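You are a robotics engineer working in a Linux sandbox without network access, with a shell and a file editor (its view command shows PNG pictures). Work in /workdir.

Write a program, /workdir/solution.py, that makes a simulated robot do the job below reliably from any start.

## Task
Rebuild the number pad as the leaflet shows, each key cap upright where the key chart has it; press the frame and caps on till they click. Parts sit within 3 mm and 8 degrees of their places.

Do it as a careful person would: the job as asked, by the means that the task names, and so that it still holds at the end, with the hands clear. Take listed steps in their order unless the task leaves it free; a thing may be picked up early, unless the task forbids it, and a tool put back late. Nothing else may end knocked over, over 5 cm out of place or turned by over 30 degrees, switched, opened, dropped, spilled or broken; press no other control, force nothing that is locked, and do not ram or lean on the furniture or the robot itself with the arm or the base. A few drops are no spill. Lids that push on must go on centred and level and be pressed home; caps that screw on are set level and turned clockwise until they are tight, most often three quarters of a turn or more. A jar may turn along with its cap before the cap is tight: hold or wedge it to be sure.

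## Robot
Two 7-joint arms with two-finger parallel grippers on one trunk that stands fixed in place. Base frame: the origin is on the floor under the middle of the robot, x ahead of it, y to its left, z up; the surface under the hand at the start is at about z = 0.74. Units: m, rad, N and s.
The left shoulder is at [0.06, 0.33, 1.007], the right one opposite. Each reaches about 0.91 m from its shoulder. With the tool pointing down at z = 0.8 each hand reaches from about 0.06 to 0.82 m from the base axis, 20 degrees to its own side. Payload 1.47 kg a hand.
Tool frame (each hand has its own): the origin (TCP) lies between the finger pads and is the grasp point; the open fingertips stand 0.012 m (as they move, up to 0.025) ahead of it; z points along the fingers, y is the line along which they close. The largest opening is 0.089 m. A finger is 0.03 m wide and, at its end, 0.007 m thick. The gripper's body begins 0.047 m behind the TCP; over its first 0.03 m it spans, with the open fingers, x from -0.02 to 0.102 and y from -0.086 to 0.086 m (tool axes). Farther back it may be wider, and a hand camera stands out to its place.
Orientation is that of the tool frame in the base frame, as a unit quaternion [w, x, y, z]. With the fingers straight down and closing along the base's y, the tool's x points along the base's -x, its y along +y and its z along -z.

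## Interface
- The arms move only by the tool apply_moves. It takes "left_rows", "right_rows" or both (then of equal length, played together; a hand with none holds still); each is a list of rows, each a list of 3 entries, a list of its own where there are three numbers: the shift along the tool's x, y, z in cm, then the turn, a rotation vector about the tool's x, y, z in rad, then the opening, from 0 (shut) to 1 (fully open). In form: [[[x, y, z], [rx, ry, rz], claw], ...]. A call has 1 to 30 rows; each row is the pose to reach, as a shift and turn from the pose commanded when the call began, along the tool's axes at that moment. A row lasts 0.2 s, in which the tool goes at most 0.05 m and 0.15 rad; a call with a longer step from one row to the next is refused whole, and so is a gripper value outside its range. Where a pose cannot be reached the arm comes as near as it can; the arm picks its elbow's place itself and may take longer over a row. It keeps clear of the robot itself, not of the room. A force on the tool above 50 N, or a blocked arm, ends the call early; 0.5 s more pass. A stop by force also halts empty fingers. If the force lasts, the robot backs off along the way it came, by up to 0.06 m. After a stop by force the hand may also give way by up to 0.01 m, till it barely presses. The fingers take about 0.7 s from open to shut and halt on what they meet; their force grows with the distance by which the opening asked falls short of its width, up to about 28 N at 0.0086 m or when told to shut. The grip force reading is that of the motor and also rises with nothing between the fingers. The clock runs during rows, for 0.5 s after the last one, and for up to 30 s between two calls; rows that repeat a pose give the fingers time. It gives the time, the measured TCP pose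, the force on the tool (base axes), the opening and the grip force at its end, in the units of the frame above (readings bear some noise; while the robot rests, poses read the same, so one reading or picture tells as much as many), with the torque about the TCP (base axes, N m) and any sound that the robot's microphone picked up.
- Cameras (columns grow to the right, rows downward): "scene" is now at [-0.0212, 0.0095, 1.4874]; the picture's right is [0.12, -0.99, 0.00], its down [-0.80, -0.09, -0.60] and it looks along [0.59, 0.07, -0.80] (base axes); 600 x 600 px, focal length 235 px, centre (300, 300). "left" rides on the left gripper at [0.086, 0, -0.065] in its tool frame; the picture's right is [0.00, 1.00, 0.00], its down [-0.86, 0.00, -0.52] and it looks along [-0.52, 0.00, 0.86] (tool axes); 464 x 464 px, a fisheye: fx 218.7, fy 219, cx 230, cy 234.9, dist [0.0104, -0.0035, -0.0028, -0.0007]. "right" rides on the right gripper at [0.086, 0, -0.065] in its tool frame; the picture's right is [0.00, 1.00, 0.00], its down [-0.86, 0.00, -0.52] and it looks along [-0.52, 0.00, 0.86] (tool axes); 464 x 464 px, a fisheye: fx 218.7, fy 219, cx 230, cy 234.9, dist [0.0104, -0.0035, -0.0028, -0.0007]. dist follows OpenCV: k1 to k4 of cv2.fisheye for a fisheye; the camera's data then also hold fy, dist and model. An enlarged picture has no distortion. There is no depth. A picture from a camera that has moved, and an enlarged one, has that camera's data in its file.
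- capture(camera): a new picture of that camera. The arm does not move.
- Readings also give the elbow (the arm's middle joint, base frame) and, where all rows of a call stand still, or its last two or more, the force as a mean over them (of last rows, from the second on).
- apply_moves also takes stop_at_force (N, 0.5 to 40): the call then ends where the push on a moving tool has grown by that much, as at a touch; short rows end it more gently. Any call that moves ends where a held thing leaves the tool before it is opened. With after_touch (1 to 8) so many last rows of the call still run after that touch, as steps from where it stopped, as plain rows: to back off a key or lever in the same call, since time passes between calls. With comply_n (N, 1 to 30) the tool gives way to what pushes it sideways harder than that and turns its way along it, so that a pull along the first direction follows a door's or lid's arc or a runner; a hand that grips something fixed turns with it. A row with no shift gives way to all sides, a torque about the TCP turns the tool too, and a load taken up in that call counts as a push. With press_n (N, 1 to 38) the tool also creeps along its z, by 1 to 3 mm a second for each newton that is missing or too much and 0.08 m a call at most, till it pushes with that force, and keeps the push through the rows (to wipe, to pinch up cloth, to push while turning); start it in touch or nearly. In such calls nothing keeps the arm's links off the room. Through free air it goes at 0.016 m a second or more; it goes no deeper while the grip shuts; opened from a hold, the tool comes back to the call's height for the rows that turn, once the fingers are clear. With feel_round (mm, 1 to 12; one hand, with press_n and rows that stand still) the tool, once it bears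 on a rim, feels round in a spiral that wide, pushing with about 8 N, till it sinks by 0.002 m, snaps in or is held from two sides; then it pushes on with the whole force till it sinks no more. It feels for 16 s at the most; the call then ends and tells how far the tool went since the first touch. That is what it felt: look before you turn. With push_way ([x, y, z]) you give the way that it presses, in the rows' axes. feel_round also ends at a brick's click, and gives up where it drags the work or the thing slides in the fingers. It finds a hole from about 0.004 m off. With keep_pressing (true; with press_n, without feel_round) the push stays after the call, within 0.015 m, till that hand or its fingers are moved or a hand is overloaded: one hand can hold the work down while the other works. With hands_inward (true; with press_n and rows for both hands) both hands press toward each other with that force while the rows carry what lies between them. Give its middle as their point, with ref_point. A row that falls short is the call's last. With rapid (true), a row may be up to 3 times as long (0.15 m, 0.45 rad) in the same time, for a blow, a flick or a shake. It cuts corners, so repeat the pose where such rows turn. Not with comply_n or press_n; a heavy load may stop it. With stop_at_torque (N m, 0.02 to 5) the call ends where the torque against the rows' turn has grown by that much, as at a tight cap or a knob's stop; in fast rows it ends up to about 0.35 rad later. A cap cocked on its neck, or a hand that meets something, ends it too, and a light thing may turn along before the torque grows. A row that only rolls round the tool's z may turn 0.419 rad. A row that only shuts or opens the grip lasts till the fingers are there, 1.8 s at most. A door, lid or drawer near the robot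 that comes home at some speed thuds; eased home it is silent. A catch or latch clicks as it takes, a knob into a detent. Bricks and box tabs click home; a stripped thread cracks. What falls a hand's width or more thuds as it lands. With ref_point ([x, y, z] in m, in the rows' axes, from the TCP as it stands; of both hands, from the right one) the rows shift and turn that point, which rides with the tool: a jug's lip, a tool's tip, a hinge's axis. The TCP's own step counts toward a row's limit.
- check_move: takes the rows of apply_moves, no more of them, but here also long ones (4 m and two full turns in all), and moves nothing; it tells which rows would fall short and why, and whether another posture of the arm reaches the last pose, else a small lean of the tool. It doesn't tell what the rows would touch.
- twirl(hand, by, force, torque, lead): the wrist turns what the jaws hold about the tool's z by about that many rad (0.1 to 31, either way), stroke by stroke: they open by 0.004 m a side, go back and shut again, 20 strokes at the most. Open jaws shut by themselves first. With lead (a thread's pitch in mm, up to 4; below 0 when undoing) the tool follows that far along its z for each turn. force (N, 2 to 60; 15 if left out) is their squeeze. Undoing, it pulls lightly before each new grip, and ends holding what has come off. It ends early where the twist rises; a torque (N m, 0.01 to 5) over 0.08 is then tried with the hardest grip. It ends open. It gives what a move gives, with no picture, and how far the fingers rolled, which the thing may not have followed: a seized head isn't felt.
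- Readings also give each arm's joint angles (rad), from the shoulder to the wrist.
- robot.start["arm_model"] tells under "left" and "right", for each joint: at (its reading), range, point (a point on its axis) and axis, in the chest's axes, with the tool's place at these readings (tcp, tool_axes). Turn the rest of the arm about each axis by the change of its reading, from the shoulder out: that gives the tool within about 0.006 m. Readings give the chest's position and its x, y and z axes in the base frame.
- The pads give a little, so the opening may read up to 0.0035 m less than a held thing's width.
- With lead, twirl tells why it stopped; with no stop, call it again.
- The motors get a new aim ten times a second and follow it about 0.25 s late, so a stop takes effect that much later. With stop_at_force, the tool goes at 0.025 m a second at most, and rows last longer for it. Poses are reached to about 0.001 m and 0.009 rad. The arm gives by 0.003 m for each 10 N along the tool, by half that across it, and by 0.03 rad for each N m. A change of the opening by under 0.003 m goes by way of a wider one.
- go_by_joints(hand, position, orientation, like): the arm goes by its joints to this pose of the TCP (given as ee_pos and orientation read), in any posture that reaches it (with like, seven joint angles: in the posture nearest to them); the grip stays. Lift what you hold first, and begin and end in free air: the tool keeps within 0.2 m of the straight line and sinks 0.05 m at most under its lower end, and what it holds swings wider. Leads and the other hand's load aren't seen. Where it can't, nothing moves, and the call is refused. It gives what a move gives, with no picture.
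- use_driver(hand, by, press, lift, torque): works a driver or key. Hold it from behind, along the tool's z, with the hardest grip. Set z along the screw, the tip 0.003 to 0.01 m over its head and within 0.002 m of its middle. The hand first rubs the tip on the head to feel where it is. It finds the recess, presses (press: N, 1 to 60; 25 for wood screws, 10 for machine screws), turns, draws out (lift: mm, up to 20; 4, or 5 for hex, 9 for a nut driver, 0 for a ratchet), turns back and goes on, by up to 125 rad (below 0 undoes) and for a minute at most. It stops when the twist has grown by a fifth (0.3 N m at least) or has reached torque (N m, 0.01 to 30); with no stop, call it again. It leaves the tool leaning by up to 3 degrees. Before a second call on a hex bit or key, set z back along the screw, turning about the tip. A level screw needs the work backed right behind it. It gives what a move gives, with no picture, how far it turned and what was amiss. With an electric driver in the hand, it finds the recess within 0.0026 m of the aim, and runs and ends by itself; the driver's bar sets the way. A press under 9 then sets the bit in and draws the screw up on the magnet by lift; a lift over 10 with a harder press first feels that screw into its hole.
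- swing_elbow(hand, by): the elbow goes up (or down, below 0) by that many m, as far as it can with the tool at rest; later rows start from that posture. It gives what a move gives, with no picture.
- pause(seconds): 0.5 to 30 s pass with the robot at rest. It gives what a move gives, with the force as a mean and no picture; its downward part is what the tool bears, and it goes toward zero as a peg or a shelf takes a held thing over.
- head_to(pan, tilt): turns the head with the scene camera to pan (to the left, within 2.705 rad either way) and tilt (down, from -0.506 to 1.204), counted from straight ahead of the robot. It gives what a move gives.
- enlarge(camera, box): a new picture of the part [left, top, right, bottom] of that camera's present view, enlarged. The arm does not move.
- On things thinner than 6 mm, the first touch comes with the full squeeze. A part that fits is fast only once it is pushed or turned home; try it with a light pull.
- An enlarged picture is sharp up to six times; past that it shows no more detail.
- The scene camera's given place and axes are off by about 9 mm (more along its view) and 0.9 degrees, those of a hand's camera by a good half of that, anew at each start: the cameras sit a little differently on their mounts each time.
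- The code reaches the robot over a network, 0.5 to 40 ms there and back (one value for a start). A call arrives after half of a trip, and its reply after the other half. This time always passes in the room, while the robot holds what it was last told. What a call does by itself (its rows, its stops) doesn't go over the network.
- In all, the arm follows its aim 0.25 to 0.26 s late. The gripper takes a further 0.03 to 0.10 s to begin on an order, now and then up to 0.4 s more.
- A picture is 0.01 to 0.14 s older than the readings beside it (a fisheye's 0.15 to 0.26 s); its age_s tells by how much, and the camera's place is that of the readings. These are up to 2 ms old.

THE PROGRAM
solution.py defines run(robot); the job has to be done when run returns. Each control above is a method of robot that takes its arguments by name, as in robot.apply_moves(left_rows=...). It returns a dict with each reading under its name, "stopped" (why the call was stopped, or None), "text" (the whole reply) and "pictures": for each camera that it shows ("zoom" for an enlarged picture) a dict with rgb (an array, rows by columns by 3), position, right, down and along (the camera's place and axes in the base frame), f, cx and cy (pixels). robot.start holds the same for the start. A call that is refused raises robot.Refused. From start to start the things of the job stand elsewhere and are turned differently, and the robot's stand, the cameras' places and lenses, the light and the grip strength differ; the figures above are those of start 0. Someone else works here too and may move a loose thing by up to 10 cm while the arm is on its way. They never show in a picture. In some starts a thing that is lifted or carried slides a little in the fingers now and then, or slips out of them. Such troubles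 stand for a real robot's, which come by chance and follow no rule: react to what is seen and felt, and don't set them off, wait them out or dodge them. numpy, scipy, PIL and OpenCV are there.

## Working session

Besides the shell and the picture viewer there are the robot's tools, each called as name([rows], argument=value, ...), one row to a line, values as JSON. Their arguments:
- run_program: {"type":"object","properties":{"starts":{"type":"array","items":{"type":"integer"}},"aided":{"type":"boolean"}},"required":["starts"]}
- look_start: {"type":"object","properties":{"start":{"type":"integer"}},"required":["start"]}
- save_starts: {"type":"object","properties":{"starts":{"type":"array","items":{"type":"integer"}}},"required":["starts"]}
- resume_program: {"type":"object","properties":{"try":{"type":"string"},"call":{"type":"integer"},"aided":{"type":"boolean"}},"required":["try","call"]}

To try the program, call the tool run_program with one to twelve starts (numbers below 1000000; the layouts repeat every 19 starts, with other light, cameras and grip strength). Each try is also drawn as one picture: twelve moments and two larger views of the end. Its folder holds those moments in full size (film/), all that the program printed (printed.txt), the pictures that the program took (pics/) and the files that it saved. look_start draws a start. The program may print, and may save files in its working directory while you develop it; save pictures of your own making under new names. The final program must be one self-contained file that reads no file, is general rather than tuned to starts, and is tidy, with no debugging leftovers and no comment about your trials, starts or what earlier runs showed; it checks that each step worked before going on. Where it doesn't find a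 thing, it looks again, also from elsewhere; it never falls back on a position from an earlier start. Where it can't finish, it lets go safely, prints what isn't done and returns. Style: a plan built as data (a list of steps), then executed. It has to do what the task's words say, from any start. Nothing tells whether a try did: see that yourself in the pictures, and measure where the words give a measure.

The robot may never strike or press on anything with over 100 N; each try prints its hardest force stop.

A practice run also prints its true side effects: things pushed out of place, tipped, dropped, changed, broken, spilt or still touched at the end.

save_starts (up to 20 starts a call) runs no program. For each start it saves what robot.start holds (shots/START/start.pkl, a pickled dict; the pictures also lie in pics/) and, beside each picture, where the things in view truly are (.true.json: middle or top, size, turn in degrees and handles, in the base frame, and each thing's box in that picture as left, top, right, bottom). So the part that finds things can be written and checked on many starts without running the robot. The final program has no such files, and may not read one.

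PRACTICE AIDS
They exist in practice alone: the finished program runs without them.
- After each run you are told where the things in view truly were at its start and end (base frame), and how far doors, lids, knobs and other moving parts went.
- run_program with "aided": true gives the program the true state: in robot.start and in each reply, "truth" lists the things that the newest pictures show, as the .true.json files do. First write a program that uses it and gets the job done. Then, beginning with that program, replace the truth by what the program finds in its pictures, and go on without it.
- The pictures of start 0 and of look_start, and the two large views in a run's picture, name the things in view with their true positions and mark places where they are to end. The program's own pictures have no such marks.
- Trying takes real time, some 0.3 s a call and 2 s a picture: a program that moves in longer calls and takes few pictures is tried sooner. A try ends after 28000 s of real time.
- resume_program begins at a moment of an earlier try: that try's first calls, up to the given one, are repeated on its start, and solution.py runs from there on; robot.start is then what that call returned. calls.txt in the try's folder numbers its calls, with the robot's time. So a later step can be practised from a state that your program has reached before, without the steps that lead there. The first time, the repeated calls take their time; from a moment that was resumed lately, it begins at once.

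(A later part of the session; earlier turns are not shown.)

```bash
cd /workdir && cat dev/p1.py dev/p2.py dev/p3.py
```

```text
"""Rebuilds the number pad: switch board onto the case, frame on top, then the thirteen key caps.

Everything is found with the hand cameras. Poses are 4 x 4 matrices in the base frame, lowered so
that the bench top is z = 0. A part's own frame has its origin under its middle and y toward NUM.
"""
import itertools
from collections import Counter, namedtuple
from functools import lru_cache

import cv2
import numpy as np
from numpy.linalg import inv, norm
from scipy import ndimage, optimize, spatial
from scipy.spatial.transform import Rotation

MM = 0.001
UP = np.array([0.0, 0.0, 1.0])
DOWN = np.diag([-1.0, 1.0, -1.0])  # tool axes with the fingers straight down


class Trouble(Exception):
    """A step did not come out as it should have."""


# ---------------------------------------------------------------------------------------- geometry

def pose(place=(0, 0, 0), axes=None):
    matrix = np.eye(4)
    matrix[:3, 3] = place
    if axes is not None:
        matrix[:3, :3] = axes
    return matrix


def turn(*vector):
    return cv2.Rodrigues(np.array(vector, float))[0]


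def turn_of(matrix):
    return Rotation.from_matrix(matrix[:3, :3]).as_rotvec()


def lying(x, y, yaw, z=0.0):
    return pose((x, y, z), turn(0, 0, yaw))


def raised(matrix, by):
    return pose(UP * by) @ matrix


def backed(tool, height):
    """The tool drawn back along its fingers till it stands that much higher."""
    return tool @ pose(UP * height / tool[2, 2])


def mapped(matrix, points):
    return points @ matrix[:3, :3].T + matrix[:3, 3]


def heading(vector):
    return np.arctan2(vector[1], vector[0])


def wrap(angle):
    return (angle + np.pi) % (2 * np.pi) - np.pi


def unit(vectors):
    return vectors / (norm(vectors, axis=-1, keepdims=True) + 1e-12)


def apart(one, other):
    """Distance and angle between two poses."""
    between = inv(one) @ other
    return norm(between[:3, 3]), norm(turn_of(between))


def tool_at(x, y, z, lean_x, lean_y, yaw):
    """The tool pointing down, rolled by yaw and then leaned about the base's x and y."""
    return pose((x, y, z), turn(lean_x, lean_y, 0) @ turn(0, 0, yaw) @ DOWN)


def tool_numbers(tool):
    """The inverse of tool_at."""
    axis = np.cross(-UP, tool[:3, 2])
    lean = unit(axis) * np.arctan2(norm(axis), -tool[2, 2])
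    return np.r_[tool[:3, 3], lean[:2], heading(-turn(*-lean) @ tool[:3, 0])]


def tool_way(start, goal, step, swing=0.12):
    """Poses along the straight way to the goal, no farther apart than step and swing."""
    first = tool_numbers(start)
    change = tool_numbers(goal) - first
    change[5] = wrap(change[5])
    count = int(max(norm(change[:3]) / step, norm(change[3:]) / swing)) + 1
    return [tool_at(*first + change * (i + 1) / count) for i in range(count)]


def box(width, length, bottom, top, x=0.0, y=0.0):
    """Lower and upper corner of a box whose measures are given in mm."""
    return np.array([[x - width / 2, y - length / 2, bottom], [x + width / 2, y + length / 2, top]]) * MM


def widened(block, by):
    return block + np.outer([-by, by], [1, 1, 0])


def corners(block):
    return np.array(list(itertools.product(*block.T)))


def skin(blocks, pitch=5 * MM, most=7):
    """Points spread over the faces of the boxes; on large boxes they are up to 12 mm apart."""
    points = []
    for low, high in blocks:
        counts = np.clip((high - low) // pitch + 2, 2, np.maximum(most, (high - low) // (12 * MM))).astype(int)
        grid = np.stack(np.meshgrid(*map(np.linspace, low, high, counts)), -1).reshape(-1, 3)
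        points.append(grid[((grid == low) | (grid == high)).any(1)])
    return np.vstack(points)


def distance_to(points, frame, block):
    """How near the points come to a box that stands in that frame."""
    local = mapped(inv(frame), points)
    return norm(local - np.clip(local, *block), axis=1).min()


def hidden(points, eye, frame, blocks):
    """Which points the boxes, standing in that frame, hide from the eye."""
    start = mapped(inv(frame), eye)
    way = (mapped(inv(frame), points) - start)[:, None, None] + 1e-9
    cuts = (np.array(blocks) - start) / way
    enters, leaves = cuts.min(2).max(2), cuts.max(2).min(2)
    return ((enters < leaves) & (enters > 0) & (enters < 1 - 1.2 * MM / norm(way[:, 0], axis=2))).any(1)



# ------------------------------------------------------------------------------------------ shapes

MAT, CREAM, BROWN, STEEL = (114, 153, 139), (220, 218, 195), (112, 80, 64), (170, 170, 170)
SLATE, BLACK, WHITE = (72, 72, 78), (35, 35, 35), (235, 235, 228)

LEGENDS = {  # outlines in tenths of a mm: x y x y ..., with a slash between rings
    "7": "-14 -34 -15 -23 -10 -6 12 33 8 35 -26 36 -27 45 -25 47 26 46 26 33 6 -1 -1 -32",
    "8": "-3 12 6 13 11 20 10 32 2 37 -7 35 -12 27 -10 17/-5 -26 7 -24 12 -16 12 -4 3 3 -8 2 -14 -7 -13 -18/-3 -35"
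         " -22 -28 -27 -21 -29 -12 -25 -1 -15 8 -25 20 -24 35 -15 43 0 46 15 43 24 34 24 19 14 8 24 -2 27 -14 24 "
         "-23 18 -30",
    "9": "-2 3 6 5 13 15 10 29 1 36 -11 31 -14 20 -11 10/-4 -35 -19 -30 -26 -19 -17 -16 -6 -24 2 -24 10 -16 13 -2 "
         "9 0 -4 -6 -16 -3 -24 5 -27 22 -25 32 -19 40 1 46 13 43 21 35 26 22 27 3 23 -17 18 -26 8 -33/26 -55 23 "
         "-57 -26 -56 -28 -51 -24 -48 21 -49",
    "4": "-16 -7 6 -5 6 29 0 25 -17 -1/10 -35 7 -32 5 -19 -29 -17 -31 -8 2 43 6 46 17 47 21 42 20 -3 24 -7 30 -8 "
         "32 -14 30 -17 22 -19 19 -34",
    "5": "-18 -31 -26 -23 -28 -16 -18 -14 -9 -22 2 -24 10 -18 13 -6 9 3 2 7 -16 2 -26 4 -23 45 22 46 24 41 21 36 "
         "-9 36 -12 18 -10 16 -1 18 12 17 22 10 28 -5 24 -22 16 -30 7 -34 -5 -35",
    "6": "-1 -25 7 -23 13 -10 10 1 1 6 -8 3 -13 -5 -10 -18/0 -35 -13 -32 -22 -23 -26 -12 -28 8 -25 24 -18 37 -9 44"
         " 4 46 18 41 24 30 13 28 6 35 -3 35 -11 27 -14 12 -11 10 3 16 14 14 25 3 27 -11 19 -29/27 -54 23 -58 -25 "
         "-57 -28 -52 -23 -48 24 -49",
    "1": "26 -35 -26 -33 -25 -25 -10 -25 -6 -20 -5 30 -10 32 -22 25 -26 26 -24 34 -6 46 5 46 9 44 8 -21 12 -25 27 "
         "-26",
    "2": "23 -35 -29 -33 -26 -18 5 12 11 21 9 30 1 35 -8 34 -15 25 -26 26 -23 37 -14 44 9 45 19 40 24 33 25 20 21 "
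         "11 -11 -19 -7 -23 23 -24 26 -27",
    "3": "-8 -34 -21 -29 -29 -14 -17 -12 -4 -24 3 -23 10 -19 12 -13 10 -5 4 0 -8 2 -9 9 7 15 11 28 6 34 0 36 -8 34"
         " -16 26 -25 27 -27 31 -16 43 4 46 18 41 24 33 24 19 12 7 24 -4 26 -17 22 -26 14 -32",
    "0": "-2 -25 8 -18 12 3 10 29 1 36 -10 31 -14 15 -13 -14 -8 -23/-4 -35 -15 -31 -23 -22 -27 -9 -28 11 -21 37 "
         "-12 44 0 46 14 42 21 34 25 20 26 0 22 -18 16 -28 6 -34",
    "+": "-4 -25 -8 -21 -9 2 -34 5 -36 16 -32 19 -10 20 -7 45 4 47 8 43 8 21 33 18 35 7 32 4 9 3 7 -21 5 -24",
    "DEL": "-41 -7 -33 -6 -27 2 -29 13 -38 18 -45 14 -45 -4/52 -13 26 -12 27 24 34 22 35 -5 52 -7 54 -10/-11 -13 -12"
           " 23 17 24 16 19 -3 16 -1 9 14 9 16 4 -1 2 -4 -4 0 -7 17 -8 18 -13/-52 -13 -52 23 -36 25 -24 20 -18 7 -23"
           " -8 -31 -13",
    "ENTER": "113 11 117 8 135 8 141 14 141 21 134 27 115 27/-6 -27 -9 24 -13 27 -27 28 -29 35 -25 38 25 37 26 28 11 "
             "27 7 24 6 -24 3 -28/-38 -26 -54 -26 -78 14 -81 -25 -85 -28 -92 -26 -92 37 -76 36 -51 -4 -49 35 -45 38 "
             "-38 37/101 -27 98 -23 99 36 138 37 150 32 155 23 156 15 144 -3 156 -27 144 -27 128 -4 117 -3 112 -6 111 "
             "-26/86 -27 35 -26 36 37 76 38 86 36 86 30 82 27 49 25 51 12 81 10 84 3 80 0 52 0 48 -4 48 -12 53 -17 85 "
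             "-18 88 -21/-105 -27 -156 -26 -156 37 -109 38 -105 36 -108 28 -142 26 -141 12 -112 11 -107 6 -111 1 -139 "
             "0 -143 -3 -143 -12 -139 -17 -105 -18 -103 -21",
}


class Shape:
    """What a part looks like: coloured boxes, the outlines that show clearly, and a printed legend.

    Pictures are compared with it in the plane at the height face, within its window.
    """

    def __init__(self, face, window, boxes, outlines, holes=(), legend="", ink=BLACK):
        self.face, self.window = face * MM, np.array(window) * MM
        self.boxes, self.outlines, self.holes, self.ink = boxes, outlines, holes, ink
        self.legend = [np.array(ring.split(), float).reshape(-1, 2) * 0.1 * MM for ring in legend.split("/") if ring]
        self.blocks = np.array([block for block, _ in boxes if block[1, 2] > block[0, 2]])
        self.bounds = np.array([self.blocks[:, 0].min(0), self.blocks[:, 1].max(0)])
        self.size = self.bounds[1] - self.bounds[0]
        self.middle, self.colour = self.bounds.mean(0), boxes[0][1]
        self.skin = skin([self.bounds])

    def carrying(self, other, offset):
        """This shape with another one standing on it."""
        return Shape(max(self.face, other.face + offset[2] if not other.legend else 0) / MM, self.window / MM,
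                     self.boxes + [(block + offset, colour) for block, colour in other.boxes],
                     self.outlines + [block + offset for block in other.outlines],
                     [*self.holes, *(block + offset for block in other.holes)])

    def edges(self, eye):
        """Points on the edges that stand out when seen from there, and the level direction across each."""
        points, across = [], []
        for (low, high), outward in [(block, 1) for block in self.outlines] + [(block, -1) for block in self.holes]:
            for axis, side in itertools.product((0, 1), (-1, 1)):
                normal, along = np.eye(3)[axis] * side, np.eye(3)[1 - axis]
                middle = (low + high + normal * (high - low)) / 2
                middle[2] = low[2] if outward * normal @ (eye - middle) > 0 else high[2]
                half = max(0.33 * (high - low) @ along, (high - low) @ along / 2 - 7 * MM)
                spots = np.linspace(-half, half, int(np.clip(half / 2 / MM, 10 if self.legend else 3, 24)))
                points += list(middle + np.outer(spots, along))
                across += [normal] * len(spots)
        return np.array(points), np.array(across)

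    def drawn(self, eye, scale):
        """The window as it would look from there, in pixels of that size."""
        size = np.round(self.window / scale).astype(int)
        picture = np.full((3 * size[1], 3 * size[0], 3), MAT, np.uint8)

        def pixels(points):
            flat = eye + (points - eye) * (self.face - eye[2]) / (points[:, 2:] - eye[2])
            return np.round(3 * (flat[:, :2] / scale + size / 2) - 0.5).astype(np.int32)

        for block, colour in sorted(self.boxes[-1:] if self.legend else self.boxes, key=lambda item: item[0][1, 2]):
            outline = pixels(corners(block))
            cv2.fillConvexPoly(picture, cv2.convexHull(outline), np.multiply(colour, 0.7).tolist())
            cv2.fillConvexPoly(picture, cv2.convexHull(outline[1::2].copy()), colour)
        if self.legend:
            cv2.fillPoly(picture, [pixels(np.insert(ring, 2, self.face, 1)) for ring in self.legend], self.ink)
        return cv2.GaussianBlur(cv2.resize(picture, size, interpolation=cv2.INTER_AREA).astype(np.float32), (0, 0), 0.7)


def cap_shape(key, colour=CREAM, ink=BLACK, width=18):
    steps = [box(width - 3.9 * part, 18 - 3.9 * part, 0, 4.5 + 8.5 * part) for part in np.linspace(0, 1, 4)]
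    return Shape(13, (width - 5, 13), [(step, colour) for step in steps], [steps[0], box(width - 3.9, 14.1, 13, 13)],
                 legend=LEGENDS[key], ink=ink)


CHART = [["7", "8", "9"], ["4", "5", "6"], ["1", "2", "3"], ["0", "+", "DEL"], ["ENTER"]]
KEYS = [key for keys in CHART for key in keys]
STEMS = {key: (19.6 * (column - (len(keys) - 1) / 2), 58.3 - 29.64 * row)
         for row, keys in enumerate(CHART) for column, key in enumerate(keys)}
PLATE = box(52.1, 136.2, 17.7, 17.7, y=-2.1)
LABEL = box(45.9, 13.9, 25, 25, y=81)
COLLARS = [box(7.6, 6.5, 11.5, 11.5, *stem) for stem in STEMS.values()]

SHAPES = {
    "case": Shape(17.7, (96, 198), [(box(86, 188, 0, 17.6), BROWN), (PLATE, STEEL),
                                    (box(27, 5, 17.7, 17.7, y=-84.6), (175, 155, 130))],
                  [box(85.4, 187, 0, 17.2), PLATE]),
    "board": Shape(8, (69, 170), [(box(59, 160, 0, 5.2), SLATE), *((collar, WHITE) for collar in COLLARS),
                                  *((box(14, 14, 5.2, 11, *stem), BLACK) for stem in STEMS.values()),
                                  *((box(4.4, 4.4, 11, 18, *stem), CREAM) for stem in STEMS.values())],
                   [box(58.6, 159.5, 0, 5.2), *COLLARS]),
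    "frame": Shape(12.8, (96, 198), [(box(12.2, 188.2, 0, 12.8, x=-37), CREAM), (box(12.2, 188.2, 0, 12.8, x=37), CREAM),
                                     (box(62, 23.2, 0, 12.8, y=-82.5), CREAM), (box(62, 25.1, 0, 12.8, y=81.55), CREAM),
                                     (box(54, 23, 12.8, 24.9, y=81), CREAM), (LABEL, (140, 115, 100))],
                   [box(86.2, 188.2, 0, 12.8), LABEL], [box(61.8, 139.9, 0, 12.8, y=-0.95)]),
    **{key: cap_shape(key) for key in "7894561230"},
    "+": cap_shape("+", (120, 122, 132), WHITE),
    "DEL": cap_shape("DEL", (190, 45, 48), WHITE),
    "ENTER": cap_shape("ENTER", (230, 125, 50), WHITE, width=57),
}
SEATS = {"board": np.array([0, 0, 18]) * MM, "frame": np.array([0, 0, 18]) * MM,
         **{key: np.array([*stem, 31]) * MM for key, stem in STEMS.items()}}


@lru_cache
def pad_with(names):
    """The case with these parts fitted to it."""
    return pad_with(names[:-1]).carrying(SHAPES[names[-1]], SEATS[names[-1]]) if names else SHAPES["case"]

# ------------------------------------------------------------------------------------------- hands

BENCH_LEVEL = 0.74  # roughly; each hand then feels for it
OPEN = 0.0884
REACH = 0.636  # shoulder to wrist, a little short of a straight arm
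WRIST_RANGE = 2.98
WALL_SIDE = np.array([-0.41, -0.41, -0.45, -0.45, -0.45])  # limits for elbow and wrist: a wall stands on the right


def tip_length(gap):
    """How far the fingertips stand ahead of the TCP: they swing forward as they close."""
    return np.interp(gap, np.array([0, 8, 18, 27, 40, 62, 75, 88.4]) * MM,
                     np.array([23.7, 24.5, 24.9, 24.6, 23.7, 20.2, 16.8, 12]) * MM)


def gripper_blocks(gap):
    """Fingers, links and body as boxes in the tool frame."""
    half, tip = gap / 2 / MM, tip_length(gap) / MM
    blocks = [box(40, 2 * max(60, half + 42), -77, -45), box(76, 124, -150, -70), box(110, 110, -300, -150)]
    for side in (-1, 1):
        blocks += [box(30, 7, tip - 20, tip, y=side * (half + 3.5)),
                   box(30, 14, tip - 42, tip - 20, y=side * (half + 7)),
                   box(36, 38, -45, tip - 42, y=side * (half + 14))]
    return blocks


@lru_cache
def gripper_skin(gap):
    return skin(gripper_blocks(gap) + [box(32, 36, -100, -47, x=86)])


def camera_pose(picture):
    axes = np.array([picture["right"], picture["down"], picture["along"]], float).T
    return pose(picture["position"], Rotation.from_matrix(axes).as_matrix())


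class Hand:
    """One arm with its gripper and camera."""

    def __init__(self, robot, side):
        self.robot, self.side = robot, side
        self.sign = 1 if side == "left" else -1
        self.level = BENCH_LEVEL
        self.opening = OPEN
        self.held = self.grip = None  # the shape in the fingers and its pose in the tool frame
        self.clicks = 0
        self.settled = True
        self.read(robot.start)
        self.aim = self.tool
        self.lens = robot.start["pictures"][side]
        self.given_mount = self.mount = inv(self.reading) @ camera_pose(self.lens)
        self.rest = tool_at(0.28, 0.27 * self.sign, 0.46, 0, 0, np.pi)
        self.hub = tool_at(0.48, 0.1 * self.sign, 0.25, 0, 0, np.pi)  # in the open, for ways round

        model = robot.start["arm_model"][side]
        chest = raised(pose(robot.start["chest position"], np.transpose(robot.start["chest axes"])), -BENCH_LEVEL)
        self.pivots = mapped(chest, np.array(model["point"]))
        self.axes = unit(np.array(model["axis"]) @ chest[:3, :3].T)
        self.model_joints = np.array(model["at"])
        self.model_tool = chest @ pose(model["tcp"], Rotation.from_matrix(np.transpose(model["tool_axes"])).as_matrix())
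        self.shoulder = self.pivots[1]

    def read(self, reply):
        w, x, y, z = reply[f"{self.side}_orientation"]
        self.reading = pose(reply[f"{self.side}_ee_pos"], Rotation.from_quat([x, y, z, w]).as_matrix())
        self.gap = reply[f"{self.side}_finger_gap"]
        self.joints = np.array(reply[f"{self.side}_joint angles"])
        self.loaded = norm(reply[f"{self.side}_wrist_force"]) > 3.5
        self.stopped = reply.get("stopped")
        heard = " ".join(line for line in reply["text"].splitlines() if line.startswith("heard"))
        self.clicks += heard.count("snap") - heard.count("pop")  # a pop is a catch letting go again
        return reply

    @property
    def tool(self):
        return raised(self.reading, -self.level)

    @property
    def resting(self):
        return apart(self.tool, self.rest)[0] < 0.02

    def forward(self, joints):
        """The tool's pose at these joint angles, with a point on each joint's axis and its direction."""
        matrix, pivots, axes = np.eye(4), [], []
        for pivot, axis, angle in zip(self.pivots, self.axes, joints - self.model_joints):
            pivots.append(mapped(matrix, pivot))
            axes.append(matrix[:3, :3] @ axis)
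            rotation = turn(*axis * angle)
            matrix = matrix @ pose(pivot - rotation @ pivot, rotation)
        return matrix @ self.model_tool, np.array(pivots), np.array(axes)

    def stretch(self, tool):
        """Distance from the shoulder to the wrist with the tool at that pose."""
        out = tool[:3, 3] - 0.247 * tool[:3, 2] - self.shoulder
        return norm(out - 0.076 * unit(out - out @ tool[:3, 2] * tool[:3, 2]))

    def reaches(self, tool, spare=0.0):
        """Whether the arm can take this pose, away from its own base, the other hand and the wall."""
        if (self.stretch(tool) > REACH - spare or norm(tool[:2, 3] - self.shoulder[:2]) < 0.22
                or norm(tool[:2, 3] - self.rest[:2, 3] * [1, -1]) < 0.17):
            return False
        joints = self.posture(tool)
        return (joints is not None and abs(joints[6]) < WRIST_RANGE
                and (self.forward(joints)[1][2:, 1] - WALL_SIDE).min() > 0.025)

    def inward(self, point):
        """The level direction from the point toward the shoulder."""
        return unit((self.shoulder - point) * [1, 1, 0])

    def within_reach(self, tool, inward=0.0):
        """The pose drawn toward the shoulder by that much, and farther if the arm is too short for it."""
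        nearer = [pose(self.inward(tool[:3, 3]) * by) @ tool for by in np.arange(inward, 0.3, 0.005)]
        return next((tool for tool in nearer if self.stretch(tool) <= REACH), nearer[-1])

    def skin(self):
        """Points on the hand and on what it holds, in the tool frame."""
        own = gripper_skin(round(self.gap, 3))
        return own if self.held is None else np.vstack([own, mapped(self.grip, self.held.skin)])

    def screens(self):
        """What the hand puts in the way of its own camera."""
        own = [(self.tool, gripper_blocks(self.gap))]
        return own if self.held is None else own + [(self.tool @ self.grip, self.held.blocks)]

    def posture(self, tool):
        """Joint angles for that pose with the elbow up and a little inward, away from the room; or None."""
        out = tool[:3, 3] - 0.247 * tool[:3, 2] - self.shoulder
        twist = np.clip(3.3 * (0.36 - norm(out[:2])), -0.5, 0.4)
        joints = np.array([-self.sign * heading(out) - twist, 2.5 * (norm(out[:2]) - 0.4), twist, 1.8, 0, 1.1, 0])
        free = [0, 1, 3, 4, 5]
        for _ in range(25):
            now, pivots, axes = self.forward(joints)
            miss = np.r_[tool[:3, 3] - now[:3, 3], 0.3 * np.cross(now[:3, 2], tool[:3, 2])]
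            if norm(miss) < 0.2 * MM:
                joints[6] = turn_of(tool @ inv(now)) @ axes[6]
                return joints
            swing = axes - np.outer(axes @ now[:3, 2], now[:3, 2])
            effect = np.c_[np.cross(axes, now[:3, 3] - pivots), 0.3 * swing][free]
            step = np.linalg.lstsq(effect.T, miss, rcond=None)[0]
            joints[free] += step / max(1, np.abs(step).max() / 0.4)
        return None

    def hop(self, goal, joints):
        """Goes to the goal by its joints, into that posture; if that is refused, along the same way in rows."""
        x, y, z, w = Rotation.from_matrix(goal[:3, :3]).as_quat().tolist()
        try:
            self.read(self.robot.go_by_joints(hand=self.side, position=(goal[:3, 3] + UP * self.level).tolist(),
                                              orientation=[w, x, y, z], like=joints.tolist()))
        except self.robot.Refused:
            for between in np.linspace(self.joints, joints, 5)[1:-1]:
                self.go(self.forward(between)[0])
            return self.go(goal)
        self.aim, self.settled = (self.tool if self.stopped else goal), False
        if self.stopped:
            raise Trouble(self.stopped)

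    def move(self, goal, step=0.04, opening=None, stop=None):
        """Goes straight to the goal in rows of that length. Tells whether it got there."""
        self.opening = self.opening if opening is None else min(opening, OPEN)
        self.settled = False
        guard = {} if stop is None else {"stop_at_force": stop}
        way = tool_way(self.aim, goal, step)
        for first in range(0, len(way), 30):
            stage = way[first:first + 30]
            rows = [[(row[:3, 3] * 100).tolist(), turn_of(row).tolist(), float(self.opening / OPEN)]
                    for row in inv(self.aim) @ stage]
            self.read(self.robot.apply_moves(**{f"{self.side}_rows": rows}, **guard))
            distance, angle = apart(stage[-1], self.tool)
            astray = self.stopped or distance > 6 * MM or angle > 0.05
            # The motors' aim lies between what was asked and what is read; under load the arm gives.
            share, off = (0 if self.loaded and not self.stopped else 1 if astray else 0.5), inv(stage[-1]) @ self.tool
            self.aim = stage[-1] @ pose(off[:3, 3] * share, turn(*turn_of(off) * share))
            if astray:
                return False
        return True

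    def go(self, goal, **how):
        if not self.move(goal, **how) and (self.stopped or self.loaded or not self.move(goal, **how)):
            raise Trouble(self.stopped or f"the {self.side} hand did not get to where it was going")

    def push(self, goal, force):
        """Goes down to the goal and as much farther as it takes to push with that force."""
        self.move(raised(goal, -(3 + 0.4 * force) * MM), step=1.5 * MM, stop=force)
        self.settle()

    def feel_round(self, force):
        """Bears down and circles till what it holds sinks in, then pushes with that force."""
        rows = [[[0, 0, 0], [0, 0, 0], float(self.opening / OPEN)]] * 5
        self.read(self.robot.apply_moves(**{f"{self.side}_rows": rows}, press_n=force, feel_round=3))
        self.aim, self.settled = self.tool, False
        self.settle()

    def align(self, goal, within=0.55 * MM):
        """Goes to a near goal and corrects for the friction in the joints."""
        for _ in range(4):
            self.go(goal, step=8 * MM)
            if norm((self.tool - goal)[:2, 3]) < within and abs((self.tool - goal)[2, 3]) < 2 * within:
                break

    def set_fingers(self, opening):
        self.move(self.aim, opening=opening)
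        self.settle()

    def settle(self):
        if not self.settled:
            self.read(self.robot.pause(seconds=0.5))
            self.settled = True

    def photograph(self, points, widest=2.0):
        """An enlarged picture that just shows these points, as far as the tangent of their angle is under widest."""
        self.settle()
        local = mapped(inv(self.tool @ self.mount), points)
        flat = np.clip(local[:, :2] / np.maximum(local[:, 2:], MM), -widest, widest)
        half = max(np.ptp(flat, axis=0).max() / 2 + 0.01, 0.14)
        middle = np.clip((flat.min(0) + flat.max(0)) / 2, half - widest - 0.01, widest + 0.01 - half)
        wanted = np.arctan([middle - half, middle + half])
        angles = wanted.copy()
        for _ in range(12):  # the picture will hold all of the fisheye's box, whose corners reach farther out
            grid = np.stack(np.meshgrid(*np.linspace(*angles, 9).T), -1).reshape(-1, 2)
            shown = unit(grid) * np.tan(np.minimum(norm(grid, axis=1, keepdims=True), 1.4))
            angles += 0.5 * (wanted - np.arctan([shown.min(0), shown.max(0)]))
        pixels = np.clip(angles * self.lens["f"] + [self.lens["cx"], self.lens["cy"]], 0, self.lens["rgb"].shape[0])
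        return View(self, self.robot.enlarge(camera=self.side, box=pixels.ravel().tolist())["pictures"]["zoom"])


class View:
    """An enlarged picture together with the state of the hand that took it."""

    def __init__(self, hand, picture):
        self.hand, self.gap = hand, hand.gap
        self.rgb = picture["rgb"].astype(np.float32)
        self.focus, self.centre = picture["f"], np.array([picture["cx"], picture["cy"]]) - 0.25
        self.reading = hand.reading.copy()  # the camera's axes are given more finely than the tool's
        self.reading[:3, :3] = (camera_pose(picture) @ inv(hand.given_mount))[:3, :3]

    @property
    def tool(self):
        return raised(self.reading, -self.hand.level)

    @property
    def camera(self):
        return self.tool @ self.hand.mount

    def fingers(self):
        """The corners of the boxes that make up the fingers."""
        return [mapped(self.tool, corners(widened(block, 2 * MM))) for block in gripper_blocks(self.gap)[3:]]

    def grain(self, frame):
        """How wide a pixel is at the frame's origin."""
        return max((inv(self.camera) @ frame)[2, 3], 0.05) / self.focus

    def pixels(self, points):
        local = mapped(inv(self.camera), points)
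        return np.clip(local[..., :2] / np.maximum(local[..., 2:], 1e-6) * self.focus + self.centre, -9999, 9999)

    def colours(self, points):
        """The colours seen at a grid of points; NaN outside the picture."""
        pixels = self.pixels(points).astype(np.float32)
        return cv2.remap(self.rgb, pixels, None, cv2.INTER_CUBIC, borderValue=(np.nan,) * 3)

    def projection(self, frame):
        """The 3 x 4 matrix that takes points in that frame to pixels."""
        lens = np.array([[self.focus, 0, self.centre[0]], [0, self.focus, self.centre[1]], [0, 0, 1]])
        return lens @ (inv(self.camera) @ frame)[:3]

    def plan(self, frame, size, scale):
        """The picture laid out flat on the frame's xy plane: size pixels of that scale round its origin."""
        mapping = self.projection(frame @ pose([*((1 - size) / 2 * scale), 0], np.eye(3) * scale))
        smooth = cv2.blur(self.rgb, (int(scale / self.grain(frame)) // 2 * 2 + 1,) * 2)
        return cv2.warpPerspective(smooth, mapping[:, [0, 1, 3]], size, borderValue=cv2.mean(self.rgb),
                                   flags=cv2.INTER_LINEAR | cv2.WARP_INVERSE_MAP)
```

```bash
cd /workdir && cat dev/p4.py dev/p5.py dev/p5b.py
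```

```text
# ------------------------------------------------------------------------------------------ vision

ON_BENCH = np.array([5 * MM, 5 * MM, 0.01 * MM, 1e-4, 1e-4, 0.2])  # how far each of six freedoms may stray
ANYHOW = np.array([0.02, 0.02, 0.02, 0.1, 0.1, 0.2])
VIVID = 3 * np.eye(3) - 2 / 3  # hue tells more than brightness
ALL_ROUND = np.radians(np.arange(0, 360, 9))
NEARLY = np.radians([-6, -3, 0, 3, 6])
SQUARELY = np.radians(np.add.outer([0, 90, 180, 270], [-6, 0, 6])).ravel()

Match = namedtuple("Match", "score name place")


def likeness(picture, pattern):
    """Normalised correlation of the logarithms of the colours, for each place of the pattern in the picture."""
    picture, pattern = (cv2.transform(np.log(colours + 25), VIVID) for colours in (picture, pattern))
    picture, pattern = picture - picture.mean((0, 1)), pattern - pattern.mean((0, 1))
    rows, columns = pattern.shape[:2]
    sums, squares = (cv2.blur(layer, (columns, rows), anchor=(0, 0))[:1 - rows, :1 - columns]
                     for layer in (picture, picture ** 2))
    spread = np.maximum(squares - sums ** 2, 0).mean(2) + 0.002
    return cv2.matchTemplate(picture, pattern, cv2.TM_CCORR) / pattern.size / np.sqrt(spread * pattern.var())


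def search(view, shapes, guess, span, turns, scale):
    """The best match within span of the guess for each of the named shapes and turns, best first."""
    found, margin = [], int(span / scale)
    for angle in turns:
        frame, plans = guess @ lying(0, 0, angle), {}
        for name, shape in shapes.items():
            pattern = shape.drawn(mapped(inv(frame), view.camera[:3, 3]), scale)
            size = (pattern.shape[1] + 2 * margin, pattern.shape[0] + 2 * margin)
            if size not in plans:
                plans[size] = view.plan(frame @ pose(UP * shape.face), np.array(size), scale)
            _, best, _, where = cv2.minMaxLoc(likeness(plans[size], pattern))
            found.append(Match(best, name, frame @ pose([*(np.subtract(where, margin) * scale), 0])))
    return sorted(found, key=lambda match: -match.score)


def fit(view, shape, guess, reach, freedom=ON_BENCH, screens=()):
    """Moves the shape till its edges lie on those in the picture.

    Gives the pose and the share of the unhidden edges that agree with it. Screens are (frame, boxes) in the way.
    """
    eye = view.camera[:3, 3]
    points, across = shape.edges(mapped(inv(guess), eye))
    seen = ~hidden(mapped(guess, points), eye, guess, shape.blocks)
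    for frame, blocks in screens:
        seen &= ~hidden(mapped(guess, points), eye, frame, blocks)
    points, across = points[seen], across[seen]
    fine = 0.3 * MM + 0.6 * view.grain(guess)
    change, found, steps = np.zeros(6), guess, np.linspace(-1.5, 1.5, 31)
    for width in [*np.geomspace(max(reach, fine), fine, 5), fine] if len(points) > 15 else []:
        profiles = view.colours(mapped(found, points[:, None] + across[:, None] * steps[:, None] * 1.5 * width))
        slopes = norm(ndimage.gaussian_filter1d(profiles, 1.5, axis=1, order=1), axis=2)
        inside = np.isfinite(slopes).all(1)
        slopes = np.nan_to_num(slopes) * inside[:, None]
        peaks = (slopes >= ndimage.maximum_filter1d(slopes, 3, axis=1)) * slopes * np.exp(-steps ** 2)
        peak = peaks[:, 1:-1].argmax(1) + 1
        before, at, after = (slopes[np.arange(len(peak)), peak + i] for i in (-1, 0, 1))
        offsets = (steps[peak] + 0.05 * (after - before) / np.maximum(2 * at - before - after, 1e-3)) * 1.5 * width
        strong = np.minimum(at / 1.0, 1) * (peaks[:, 1:-1].max(1) > 0)
        normals = unit(np.cross(np.cross(UP, across), points - mapped(inv(found), eye)))
        effect = np.c_[normals, np.cross(points, normals)]
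        misses = np.clip(offsets, -3 * width, 3 * width) * (normals * across).sum(1)
        step = np.zeros(6)
        for loose in (1.0, 0.6, 0.4):
            weights = strong / (1 + ((misses - effect @ step) / (loose * width)) ** 2) ** 2 / (1.5 * fine) ** 2
            step = np.linalg.solve(effect.T * weights @ effect + np.diag(freedom ** -2),
                                   effect.T * weights @ misses - change / freedom ** 2)
        change += step
        found = guess @ pose(change[:3], turn(*change[3:]))
        share = (strong * (np.abs(misses - effect @ step) < fine)).sum() / max(inside.sum(), 16)
    return (found, share) if len(points) > 15 else (guess, 0.0)


def recognise(view, shapes, guess, span, turns, freedom=ON_BENCH, screens=()):
    """Which of the shapes lies near the guess, and exactly where; None if none of them does."""
    printed = all(shape.legend for shape in shapes.values())
    scale = 0.4 * MM if printed else 1.5 * MM
    rough, tried, fitted = search(view, shapes, guess, span, turns, scale), [], []
    for score, name, place in rough:
        if score < max(rough[0].score - 0.15, 0.3) or len(tried) == 6:
            break
        if not any(name == other.name and apart(place, other.place)[1] < 0.6 for other in tried):
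            tried.append(Match(score, name, place))
            place, share = fit(view, shapes[name], place, 2.5 * scale, freedom, screens)
            score = search(view, {name: shapes[name]}, place, 0.6 * scale, [0], scale / 2)[0].score
            if share > 0.55 and score > (0.75 if printed else 0.4):
                fitted.append(Match(score + share * (0.2 if printed else 1), name, place))
    return max(fitted, key=lambda match: match.score, default=None)


def mount_from(hand, views, places):
    """The camera's true place on the hand, the case's pose and the worst miss, from where views show the case."""
    marks = corners(box(70, 160, 17.7, 17.7))[::2]
    rays = np.array([mapped(inv(view.camera) @ found, marks) for view, found in zip(views, places)])

    def mount(numbers):
        return hand.given_mount @ pose(numbers[:3], turn(*numbers[3:6]))

    def misses(numbers):
        placed = np.array([mapped(inv(view.tool @ mount(numbers)) @ lying(*numbers[6:]), marks) for view in views])
        across = (unit(placed) - unit(rays)) * norm(rays, axis=2, keepdims=True)
        return np.r_[across.ravel() / (0.3 * MM), numbers[:3] / 0.01, numbers[3:6] / 0.01]

    start = np.r_[np.zeros(6), places[0][:2, 3], heading(places[0][:, 0])]
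    best = optimize.least_squares(misses, start, x_scale=0.01, loss="soft_l1")
    return mount(best.x), lying(*best.x[6:]), np.abs(best.fun[:-6]).max() * 0.3 * MM


# ------------------------------------------------------------------------------------------- bench

CELL = 2.5 * MM
CORNER = np.array([0.16, -0.52, 0.0])  # of the mapped part of the bench
CELLS = np.array([316, 416])
FRONT = 60  # so many rows of cells may lie beyond the bench's front edge
TALL, LOW = 0.30, 0.04  # heights allowed for the leaflets and walls, and for other things lying about


class Bench:
    """What is known of the bench: where the parts lie, and what else is in the way."""

    def __init__(self, shapes=SHAPES):
        self.shapes = dict(shapes)  # the case's shape grows as parts are fitted to it
        self.places = {}
        self.oddities = []
        self.seen_free = np.zeros(CELLS[::-1], bool)
        self.votes = np.zeros(CELLS[::-1])  # how many more views show something unknown there than show the mat
        self.bare = np.zeros(CELLS[::-1])  # how far round each cell nothing but the mat was seen
        self.clutter = self.seen_free.copy()  # on or next to foreign things, where no fallen part can be made out
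        self.room = np.full((1, 1, 1), 1.0)

    @staticmethod
    def behind(eye, solids):
        """The cells that the solids, each given by its corners, hide from the eye."""
        mask = np.zeros(CELLS[::-1], np.uint8)
        for points in solids:
            flat = eye + (points - eye) * eye[2] / np.maximum(eye[2] - points[:, 2:], MM)
            cv2.fillConvexPoly(mask, cv2.convexHull(np.round((flat - CORNER)[:, :2] / CELL).astype(np.int32)), 1)
        return mask > 0

    def outlines(self, eye):
        """The cells that the parts hide from the eye."""
        return self.behind(eye, (mapped(place, corners(widened(block, 3 * MM)))
                                 for name, place in self.places.items() for block in self.shapes[name].blocks))

    def sort_cells(self, view):
        """The cells in which this view has the mat's hue, and those of which it gives a clear sight."""
        grid = np.stack(np.meshgrid(*map(np.arange, CELLS), [0]), -1)[:, :, 0] * CELL + CORNER
        red, green, blue = np.log(np.maximum(view.colours(grid), 0) + 8).transpose(2, 0, 1)
        near = norm(grid[..., :2] - view.camera[:2, 3] + [0.08, 0], axis=2) < 0.2
        hues = np.stack([green - red, green - blue], -1)
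        mat = (np.abs(hues - np.nanmedian(hues[near], axis=0)) < [0.17, 0.22]).all(2)
        return mat, np.isfinite(green) & ~self.behind(view.camera[:3, 3], view.fingers())

    @staticmethod
    def blobs(mask, least=4):
        """Middle and reach of each patch of the mask that could be a cap or a few of them."""
        labels, _ = ndimage.label(ndimage.binary_opening(mask, np.ones((least, least))))
        patches = [np.argwhere(labels == label)[:, ::-1] * CELL + CORNER[:2] for label in range(1, labels.max() + 1)]
        spans = [norm(patch - patch.mean(0), axis=1).max() for patch in patches]
        return [(patch.mean(0), span) for patch, span in zip(patches, spans) if 1.75 * MM * least < span < 0.055]

    @staticmethod
    def disc(spot, span):
        rows, columns = np.indices(CELLS[::-1])
        return np.hypot(columns * CELL + CORNER[0] - spot[0], rows * CELL + CORNER[1] - spot[1]) < span + CELL

    def enter(self, view):
        """Notes where this view shows the bench to be free of foreign things."""
        (mat, clear), parts = self.sort_cells(view), self.outlines(view.camera[:3, 3])
        self.seen_free |= mat & clear | parts
        self.votes += np.select([parts, clear & mat, clear, mat], [0, -1, 1, -0.25])  # the fingers may reflect the mat
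        room = ndimage.distance_transform_edt(~ndimage.binary_opening(~mat, np.ones((3, 3)))) * CELL
        self.bare = np.maximum(self.bare, room)

    def note_changes(self, former, complete):
        """Notes where something of a cap's size has newly turned up; with all parts found, such a thing is foreign."""
        self.seen_free |= self.votes < 0
        beside_parts = ndimage.binary_dilation(self.outlines(UP * 1e3))
        new = (self.votes > 1) & ~former.clutter & ~beside_parts
        self.oddities = [np.r_[spot, 0] for spot, _ in self.blobs(new & former.seen_free, least=3)]
        if complete:
            things = np.pad(((self.votes > 0) | ~self.seen_free) & ~beside_parts, 3, "edge")
            things = ndimage.binary_opening(ndimage.binary_closing(things, np.ones((3, 3))), np.ones((6, 6)))
            self.clutter = ndimage.distance_transform_edt(~things)[3:-3, 3:-3] * CELL < 0.018
        else:
            self.clutter, self.seen_free = former.clutter, self.seen_free | former.seen_free
            self.places = {**former.places, **self.places}

    def bare_spots(self, near):
        """Points with bare mat all round them, nearest first."""
        spots = np.argwhere(self.bare > 0.04)[::7, ::-1] * CELL + CORNER[:2]
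        return spots[np.argsort(norm(spots - near, axis=1))]

    def map_room(self):
        """Works out the distance to the nearest foreign thing for the space above the bench.

        Whatever runs out of the map at the back or the sides is tall, and leans back if it faces the robot.
        """
        things = ndimage.binary_opening(~self.seen_free, np.ones((4, 4)))
        things[:, :FRONT] = things[:, FRONT, None]
        broad, _ = ndimage.label(ndimage.binary_opening(things, np.ones((10, 10))))
        tall = np.isin(broad, np.setdiff1d(np.r_[broad[0], broad[-1], broad[:, -25:].ravel()], [0]))
        depth = np.cumsum(np.maximum.accumulate(tall, axis=1), axis=1) * CELL
        things &= ndimage.binary_dilation(ndimage.binary_opening(things, np.ones((7, 7))), iterations=3)
        heights = np.where(depth > 0, np.minimum(3.7 * depth, TALL), things * LOW)
        self.clutter |= depth > 0
        heights = ndimage.maximum_filter(heights, (2, 2))[::2, ::2].T
        levels = np.arange(0, TALL + 0.06, 2 * CELL)
        self.room = ndimage.distance_transform_edt(levels >= heights[..., None]) * 2 * CELL - CELL

    def room_at(self, points):
        cells = np.clip(np.round((points - CORNER) / (2 * CELL)).astype(int), 0, np.array(self.room.shape) - 1)
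        return self.room[tuple(cells.T)].min()

    def clearance(self, points, *besides):
        """How near the points come to a part other than those named; foreign things count as 4 mm nearer."""
        nearest = self.room_at(points) - 4 * MM
        points = points[points[:, 2] < 0.08]
        for name, place in self.places.items():
            if name not in besides and len(points):
                gap = distance_to(points, place, self.shapes[name].bounds)
                if gap < 3 * MM:
                    gap = min(distance_to(points, place, block) for block in self.shapes[name].blocks)
                nearest = min(nearest, gap)
        return nearest


# ------------------------------------------------------------------------------------ fallen parts

GRID = 0.5 * MM
TINTS = np.array([[1 / 3, 1 / 3, 1 / 3], [-1, 1, 0], [0, 1, -1]])  # brightness and two hues, from log colours
QUARTER_TURNS = Rotation.create_group("O").as_matrix()


class Terrain:
    """Height and colour of the parts round a point, as seen from straight above."""

    def __init__(self, bench, middle, besides):
        size = 1000
        self.corner = middle[:2] - size * GRID / 2
        pieces = [(mapped(place, corners(block)), colour) for name, place in bench.places.items() if name != besides
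                  for block, colour in bench.shapes[name].boxes]
        self.colours = [MAT, *sorted({colour for _, colour in pieces})]
        mapping = np.c_[np.eye(2) * CELL, CORNER[:2] - self.corner] / GRID
        foreign = cv2.warpAffine(bench.clutter.astype(np.uint8), mapping, (size, size), flags=cv2.INTER_NEAREST)
        self.heights, self.labels = foreign * np.float32(MM), foreign * np.uint8(len(self.colours))
        for points, colour in sorted(pieces, key=lambda piece: piece[0][:, 2].max()):
            outline = cv2.convexHull(np.round((points[:, :2] - self.corner) / GRID * 16).astype(np.int32))
            cv2.fillConvexPoly(self.heights, outline, points[:, 2].max(), shift=4)
            cv2.fillConvexPoly(self.labels, outline, self.colours.index(colour), shift=4)
        self.cores, self.hulls = ndimage.minimum_filter(self.heights, 5), ndimage.maximum_filter(self.heights, 5)

    def lift(self, points, layer):
        """How much higher each set of points has to be to rest on the layer."""
        cells = np.clip((points[..., :2] - self.corner) / GRID + 0.5, 0, len(layer) - 1).astype(int)
        return (layer[cells[..., 1], cells[..., 0]] - points[..., 2]).max(-1)

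    def seen_in(self, view):
        """For each pixel of the view: the height and the label of what it should show, and whether that is flat."""
        layers = np.dstack([self.labels, self.hulls - self.cores < MM]).astype(np.uint8)
        heights, shown = np.zeros(view.rgb.shape[:2]), np.zeros((*view.rgb.shape[:2], 2), np.uint8)
        for level in np.arange(MM, self.heights.max() + MM / 2, MM):
            mapping = view.projection(pose((*self.corner, level), np.eye(3) * GRID))[:, [0, 1, 3]]
            cut = cv2.warpPerspective(layers * (self.heights > level - MM / 2)[..., None], mapping, heights.shape[::-1],
                                      flags=cv2.INTER_NEAREST)
            hit = cut[..., 0] > 0
            heights[hit], shown[hit] = level, cut[hit]
        for points in view.fingers():
            cv2.fillConvexPoly(heights, cv2.convexHull(view.pixels(points).astype(np.int32)), np.inf)
        return heights, shown[..., 0], shown[..., 1] > 0


def tints(colours):
    return np.log(np.maximum(colours, 0) + 20.0) @ TINTS.T


def resemblance(seen, colour):
    """From 0 to 1: how well the tints pass for that colour, in light, shade or glare."""
    shades = np.vstack([np.outer(np.geomspace(0.2, 1.15, 12), colour), np.add.outer([30, 60], np.multiply(colour, 0.8))])
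    misses = [(((seen - tint) / [0.15, *[0.04 + 0.15 * norm(tint[1:])] * 2]) ** 2).sum(-1) for tint in tints(shades)]
    return np.exp(-np.min(misses, axis=0) / 2)


def evidence(view, terrain, colour):
    """For each pixel: the height of what it should show, and from -1 to 1 whether it shows this colour instead."""
    heights, labels, flat = terrain.seen_in(view)
    seen = tints(cv2.GaussianBlur(view.rgb, (0, 0), 0.7))
    plain = [np.isfinite(heights) & (labels == label) & (flat | (label == 0)) for label in range(len(terrain.colours))]
    seen -= np.median(np.vstack([seen[where] - tints(np.array(other)) for where, other in zip(plain, terrain.colours)
                                 if other in (MAT, CREAM)]), axis=0)  # the colour of the light
    unprinted = ndimage.grey_closing(seen[..., 0], int(2.5 * MM / view.grain(view.tool @ pose(UP * 0.1))) | 1)
    usual = (labels == len(terrain.colours)) * 1.0
    for label, other in enumerate(terrain.colours):
        where = ndimage.maximum_filter(labels == label, 3)
        fits = resemblance(seen[where], other)
        if plain[label].sum() > 100:
            level = np.percentile(seen[plain[label], 0], 70)
            if other == colour:  # among its own kind a cap shows by its shaded sides
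                fits *= ~flat[where] | (unprinted[where] > level - 0.3)
            elif max(other) < 80:
                fits *= seen[where, 0] < level + 0.15
        usual[where] = np.maximum(usual[where], fits)
    odds = np.clip(np.log((resemblance(seen, colour) + 0.03) / (usual * 1.1 + 0.05)) / 2, -1, 1)
    odds[labels == len(terrain.colours)] = odds[[0, -1]] = odds[:, [0, -1]] = 0
    return heights, odds


@lru_cache
def facets(name):
    """Points strewn over a part, counted from its middle; their outward normals; and the area of them all."""
    shape, random = SHAPES[name], np.random.default_rng(0)
    solids = [corners(block) for block, colour in shape.boxes if colour == shape.colour]
    hulls = [spatial.ConvexHull(points - shape.middle) for points in ([np.vstack(solids)] if shape.legend else solids)]
    triangles = np.vstack([hull.points[hull.simplices] for hull in hulls])
    areas = norm(np.cross(triangles[:, 1] - triangles[:, 0], triangles[:, 2] - triangles[:, 0]), axis=1) / 2
    chosen = random.choice(len(areas), 4000, p=areas / areas.sum())
    points = (random.dirichlet([1, 1, 1], 4000)[..., None] * triangles[chosen]).sum(1)
    return points, np.vstack([hull.equations[:, :3] for hull in hulls])[chosen], areas.sum()


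def locate(views, terrain, name, frame, region, random):
    """The pose in which the part, resting on the terrain within a box in that frame, best explains the views.

    Many poses are tried and varied at random. The score is the share of the part's picture that speaks for it.
    """
    shape, (points, normals, _) = SHAPES[name], facets(name)
    maps = [evidence(view, terrain, shape.colour) for view in views]

    def rested(middles, axes, count):
        spread, facing = (vectors[:count] @ axes.transpose(0, 2, 1) for vectors in (points, normals))
        middles[:, 2] += terrain.lift(spread + middles[:, None], terrain.cores)
        spread += middles[:, None]
        scores = 0
        for view, (heights, odds) in zip(views, maps):
            columns, rows = np.clip(view.pixels(spread) + 0.5, 0, np.subtract(odds.shape[::-1], 1)).astype(int).T
            shown = np.maximum(facing @ unit(view.camera[:3, 3] - middles)[..., None], 0)[..., 0].T
            scores += (shown * odds[rows, columns] * (spread[..., 2].T > heights[rows, columns])).mean(0)
        return scores * 4 / len(views)

    count, flips = (8000, QUARTER_TURNS) if name in KEYS else (30000, np.eye(3)[None])
    middles = mapped(frame, random.uniform(*region, (count, 3)))
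    axes = Rotation.from_rotvec(random.normal(0, 9 if name in KEYS else [0.1, 0.1, 1e-9], (count, 3))).as_matrix()
    axes = Rotation.from_rotvec(np.outer(random.uniform(0, 2 * np.pi, count), UP)).as_matrix() @ axes
    scores = rested(middles, axes, 100)
    for keep, step in zip(np.geomspace(200, 6, 36).astype(int), np.geomspace(4 * MM, 0.4 * MM, 36)):
        best = np.argsort(-scores)[:keep]
        middles, axes = (np.repeat(values[best], 12, axis=0) for values in (middles, axes))
        varied = (np.arange(12 * keep) % 12 > 0)[:, None] * random.uniform(0.2, 1.2, (12 * keep, 1)) * step
        middles += varied * random.normal(size=middles.shape)
        axes = Rotation.from_rotvec(varied * random.normal(size=middles.shape) * 2 / shape.size.max()).as_matrix() @ axes
        axes[11::12] = axes[11::12] @ random.choice(flips, keep)
        scores = rested(middles, axes, 24000 // keep)
        best = scores.reshape(keep, 12).argmax(1) + 12 * np.arange(keep)
        middles, axes, scores = middles[best], axes[best], scores[best]
    best = scores.argmax()
    return Match(scores[best], name, pose(middles[best], axes[best]) @ pose(-shape.middle))


Pinch = namedtuple("Pinch", "cost tool opening lay")  # lay: the tool's pose over the spot where the cap is laid down
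LAYING = np.array([DOWN @ turn(0, lean, 0) for lean in np.arange(-0.5, 1.06, 0.05)])


@lru_cache
def swept(width, opening):
    """Points on the hand and on all that its fingers pass in closing, and how far each has to stay above things."""
    tip = tip_length(width * MM) / MM
    fingers = skin([box(30, opening + 2 * thick, tip - last, tip - first)
                    for first, last, thick in ((0, 3, 7), (3, 6, 9), (6, 9, 11), (9, 42, 14))], 3 * MM, 40)
    body = gripper_skin(opening * MM)
    body = body[body[:, 2] < -0.018]
    return np.vstack([fingers, body]), np.outer(np.repeat([MM, 9 * MM], [len(fingers), len(body)]), UP)


def laying(name, held, points, margins):
    """The cost and the tool's pose of the best way to lay down a cap that is held so: low, and nearly upright."""
    shape, ups = SHAPES[name], LAYING[:, 2]
    middle, outline = mapped(held, shape.middle), mapped(held, np.vstack([corners(block) for block in shape.blocks]))
    heights = ups @ middle - np.minimum((outline @ ups.T).min(0), (points @ ups.T - margins[:, 2:]).min(0) - MM)
    tilts = np.arccos(np.clip(ups @ held[:3, 2], -1, 1))
    costs = np.interp(tilts, [0, 0.5, 0.95, 1.9, 2.4], [0, 0.7, 4, 4.5, 8]) + heights / (4 * MM) + np.abs(ups[:, 0])
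    best = costs.argmin()
    return costs[best], pose(UP * heights[best] - LAYING[best] @ middle, LAYING[best])


def pinches(name, place, terrain):
    """The ways to pinch a cap that lies anyhow, and to lay it down nearer to upright."""
    (points, normals, area), middle = facets(name), mapped(place, SHAPES[name].middle)
    points, normals = (vectors[:1000] @ place[:3, :3].T for vectors in (points, normals))
    level_axis = place[:, np.abs(place[2, :3]).argmin()]
    for yaw, lean in itertools.product(heading(level_axis) + np.radians(range(0, 360, 15)), np.arange(-0.5, 0.8, 0.25)):
        axes = turn(0, 0, yaw) @ DOWN @ turn(0, lean, 0)
        across, facing = points @ axes[:, 1], normals @ axes
        width = int(np.ptp(across) / MM)
        tip = tip_length(width * MM)
        # Faces that are askew to the pads give less hold, least of all where they slope toward the hand.
        holds = np.exp(-(facing[:, 0] / 0.6) ** 2 - (facing[:, 2] / np.where(facing[:, 2] < 0, 0.45, 0.6)) ** 2)
        for shift, play in itertools.product(np.arange(-12, 13, 3) * MM, (10, 5)):
            tool = pose(middle + axes @ [0, (across.min() + across.max()) / 2, -tip] + turn(0, 0, yaw)[:, 0] * shift, axes)
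            hand, margins = swept(width, width + play)
            tool = raised(tool, max(terrain.lift(mapped(tool, hand) - margins, terrain.hulls), -8 * MM))
            local = mapped(inv(tool), points + middle)
            inside = (np.abs(local[:, 0]) < 14 * MM) & (local[:, 2] < tip - 0.5 * MM)
            hold = min(holds[inside & (side * facing[:, 1] > 0.5)].sum() for side in (-1, 1)) * area / len(points)
            if hold > 5 * MM ** 2:
                cost, lay = laying(name, inv(tool) @ place, hand, margins)
                yield Pinch(cost + 150 * MM ** 2 / hold + abs(lean) + (play < 10), tool, (width + play) * MM, lay)
```

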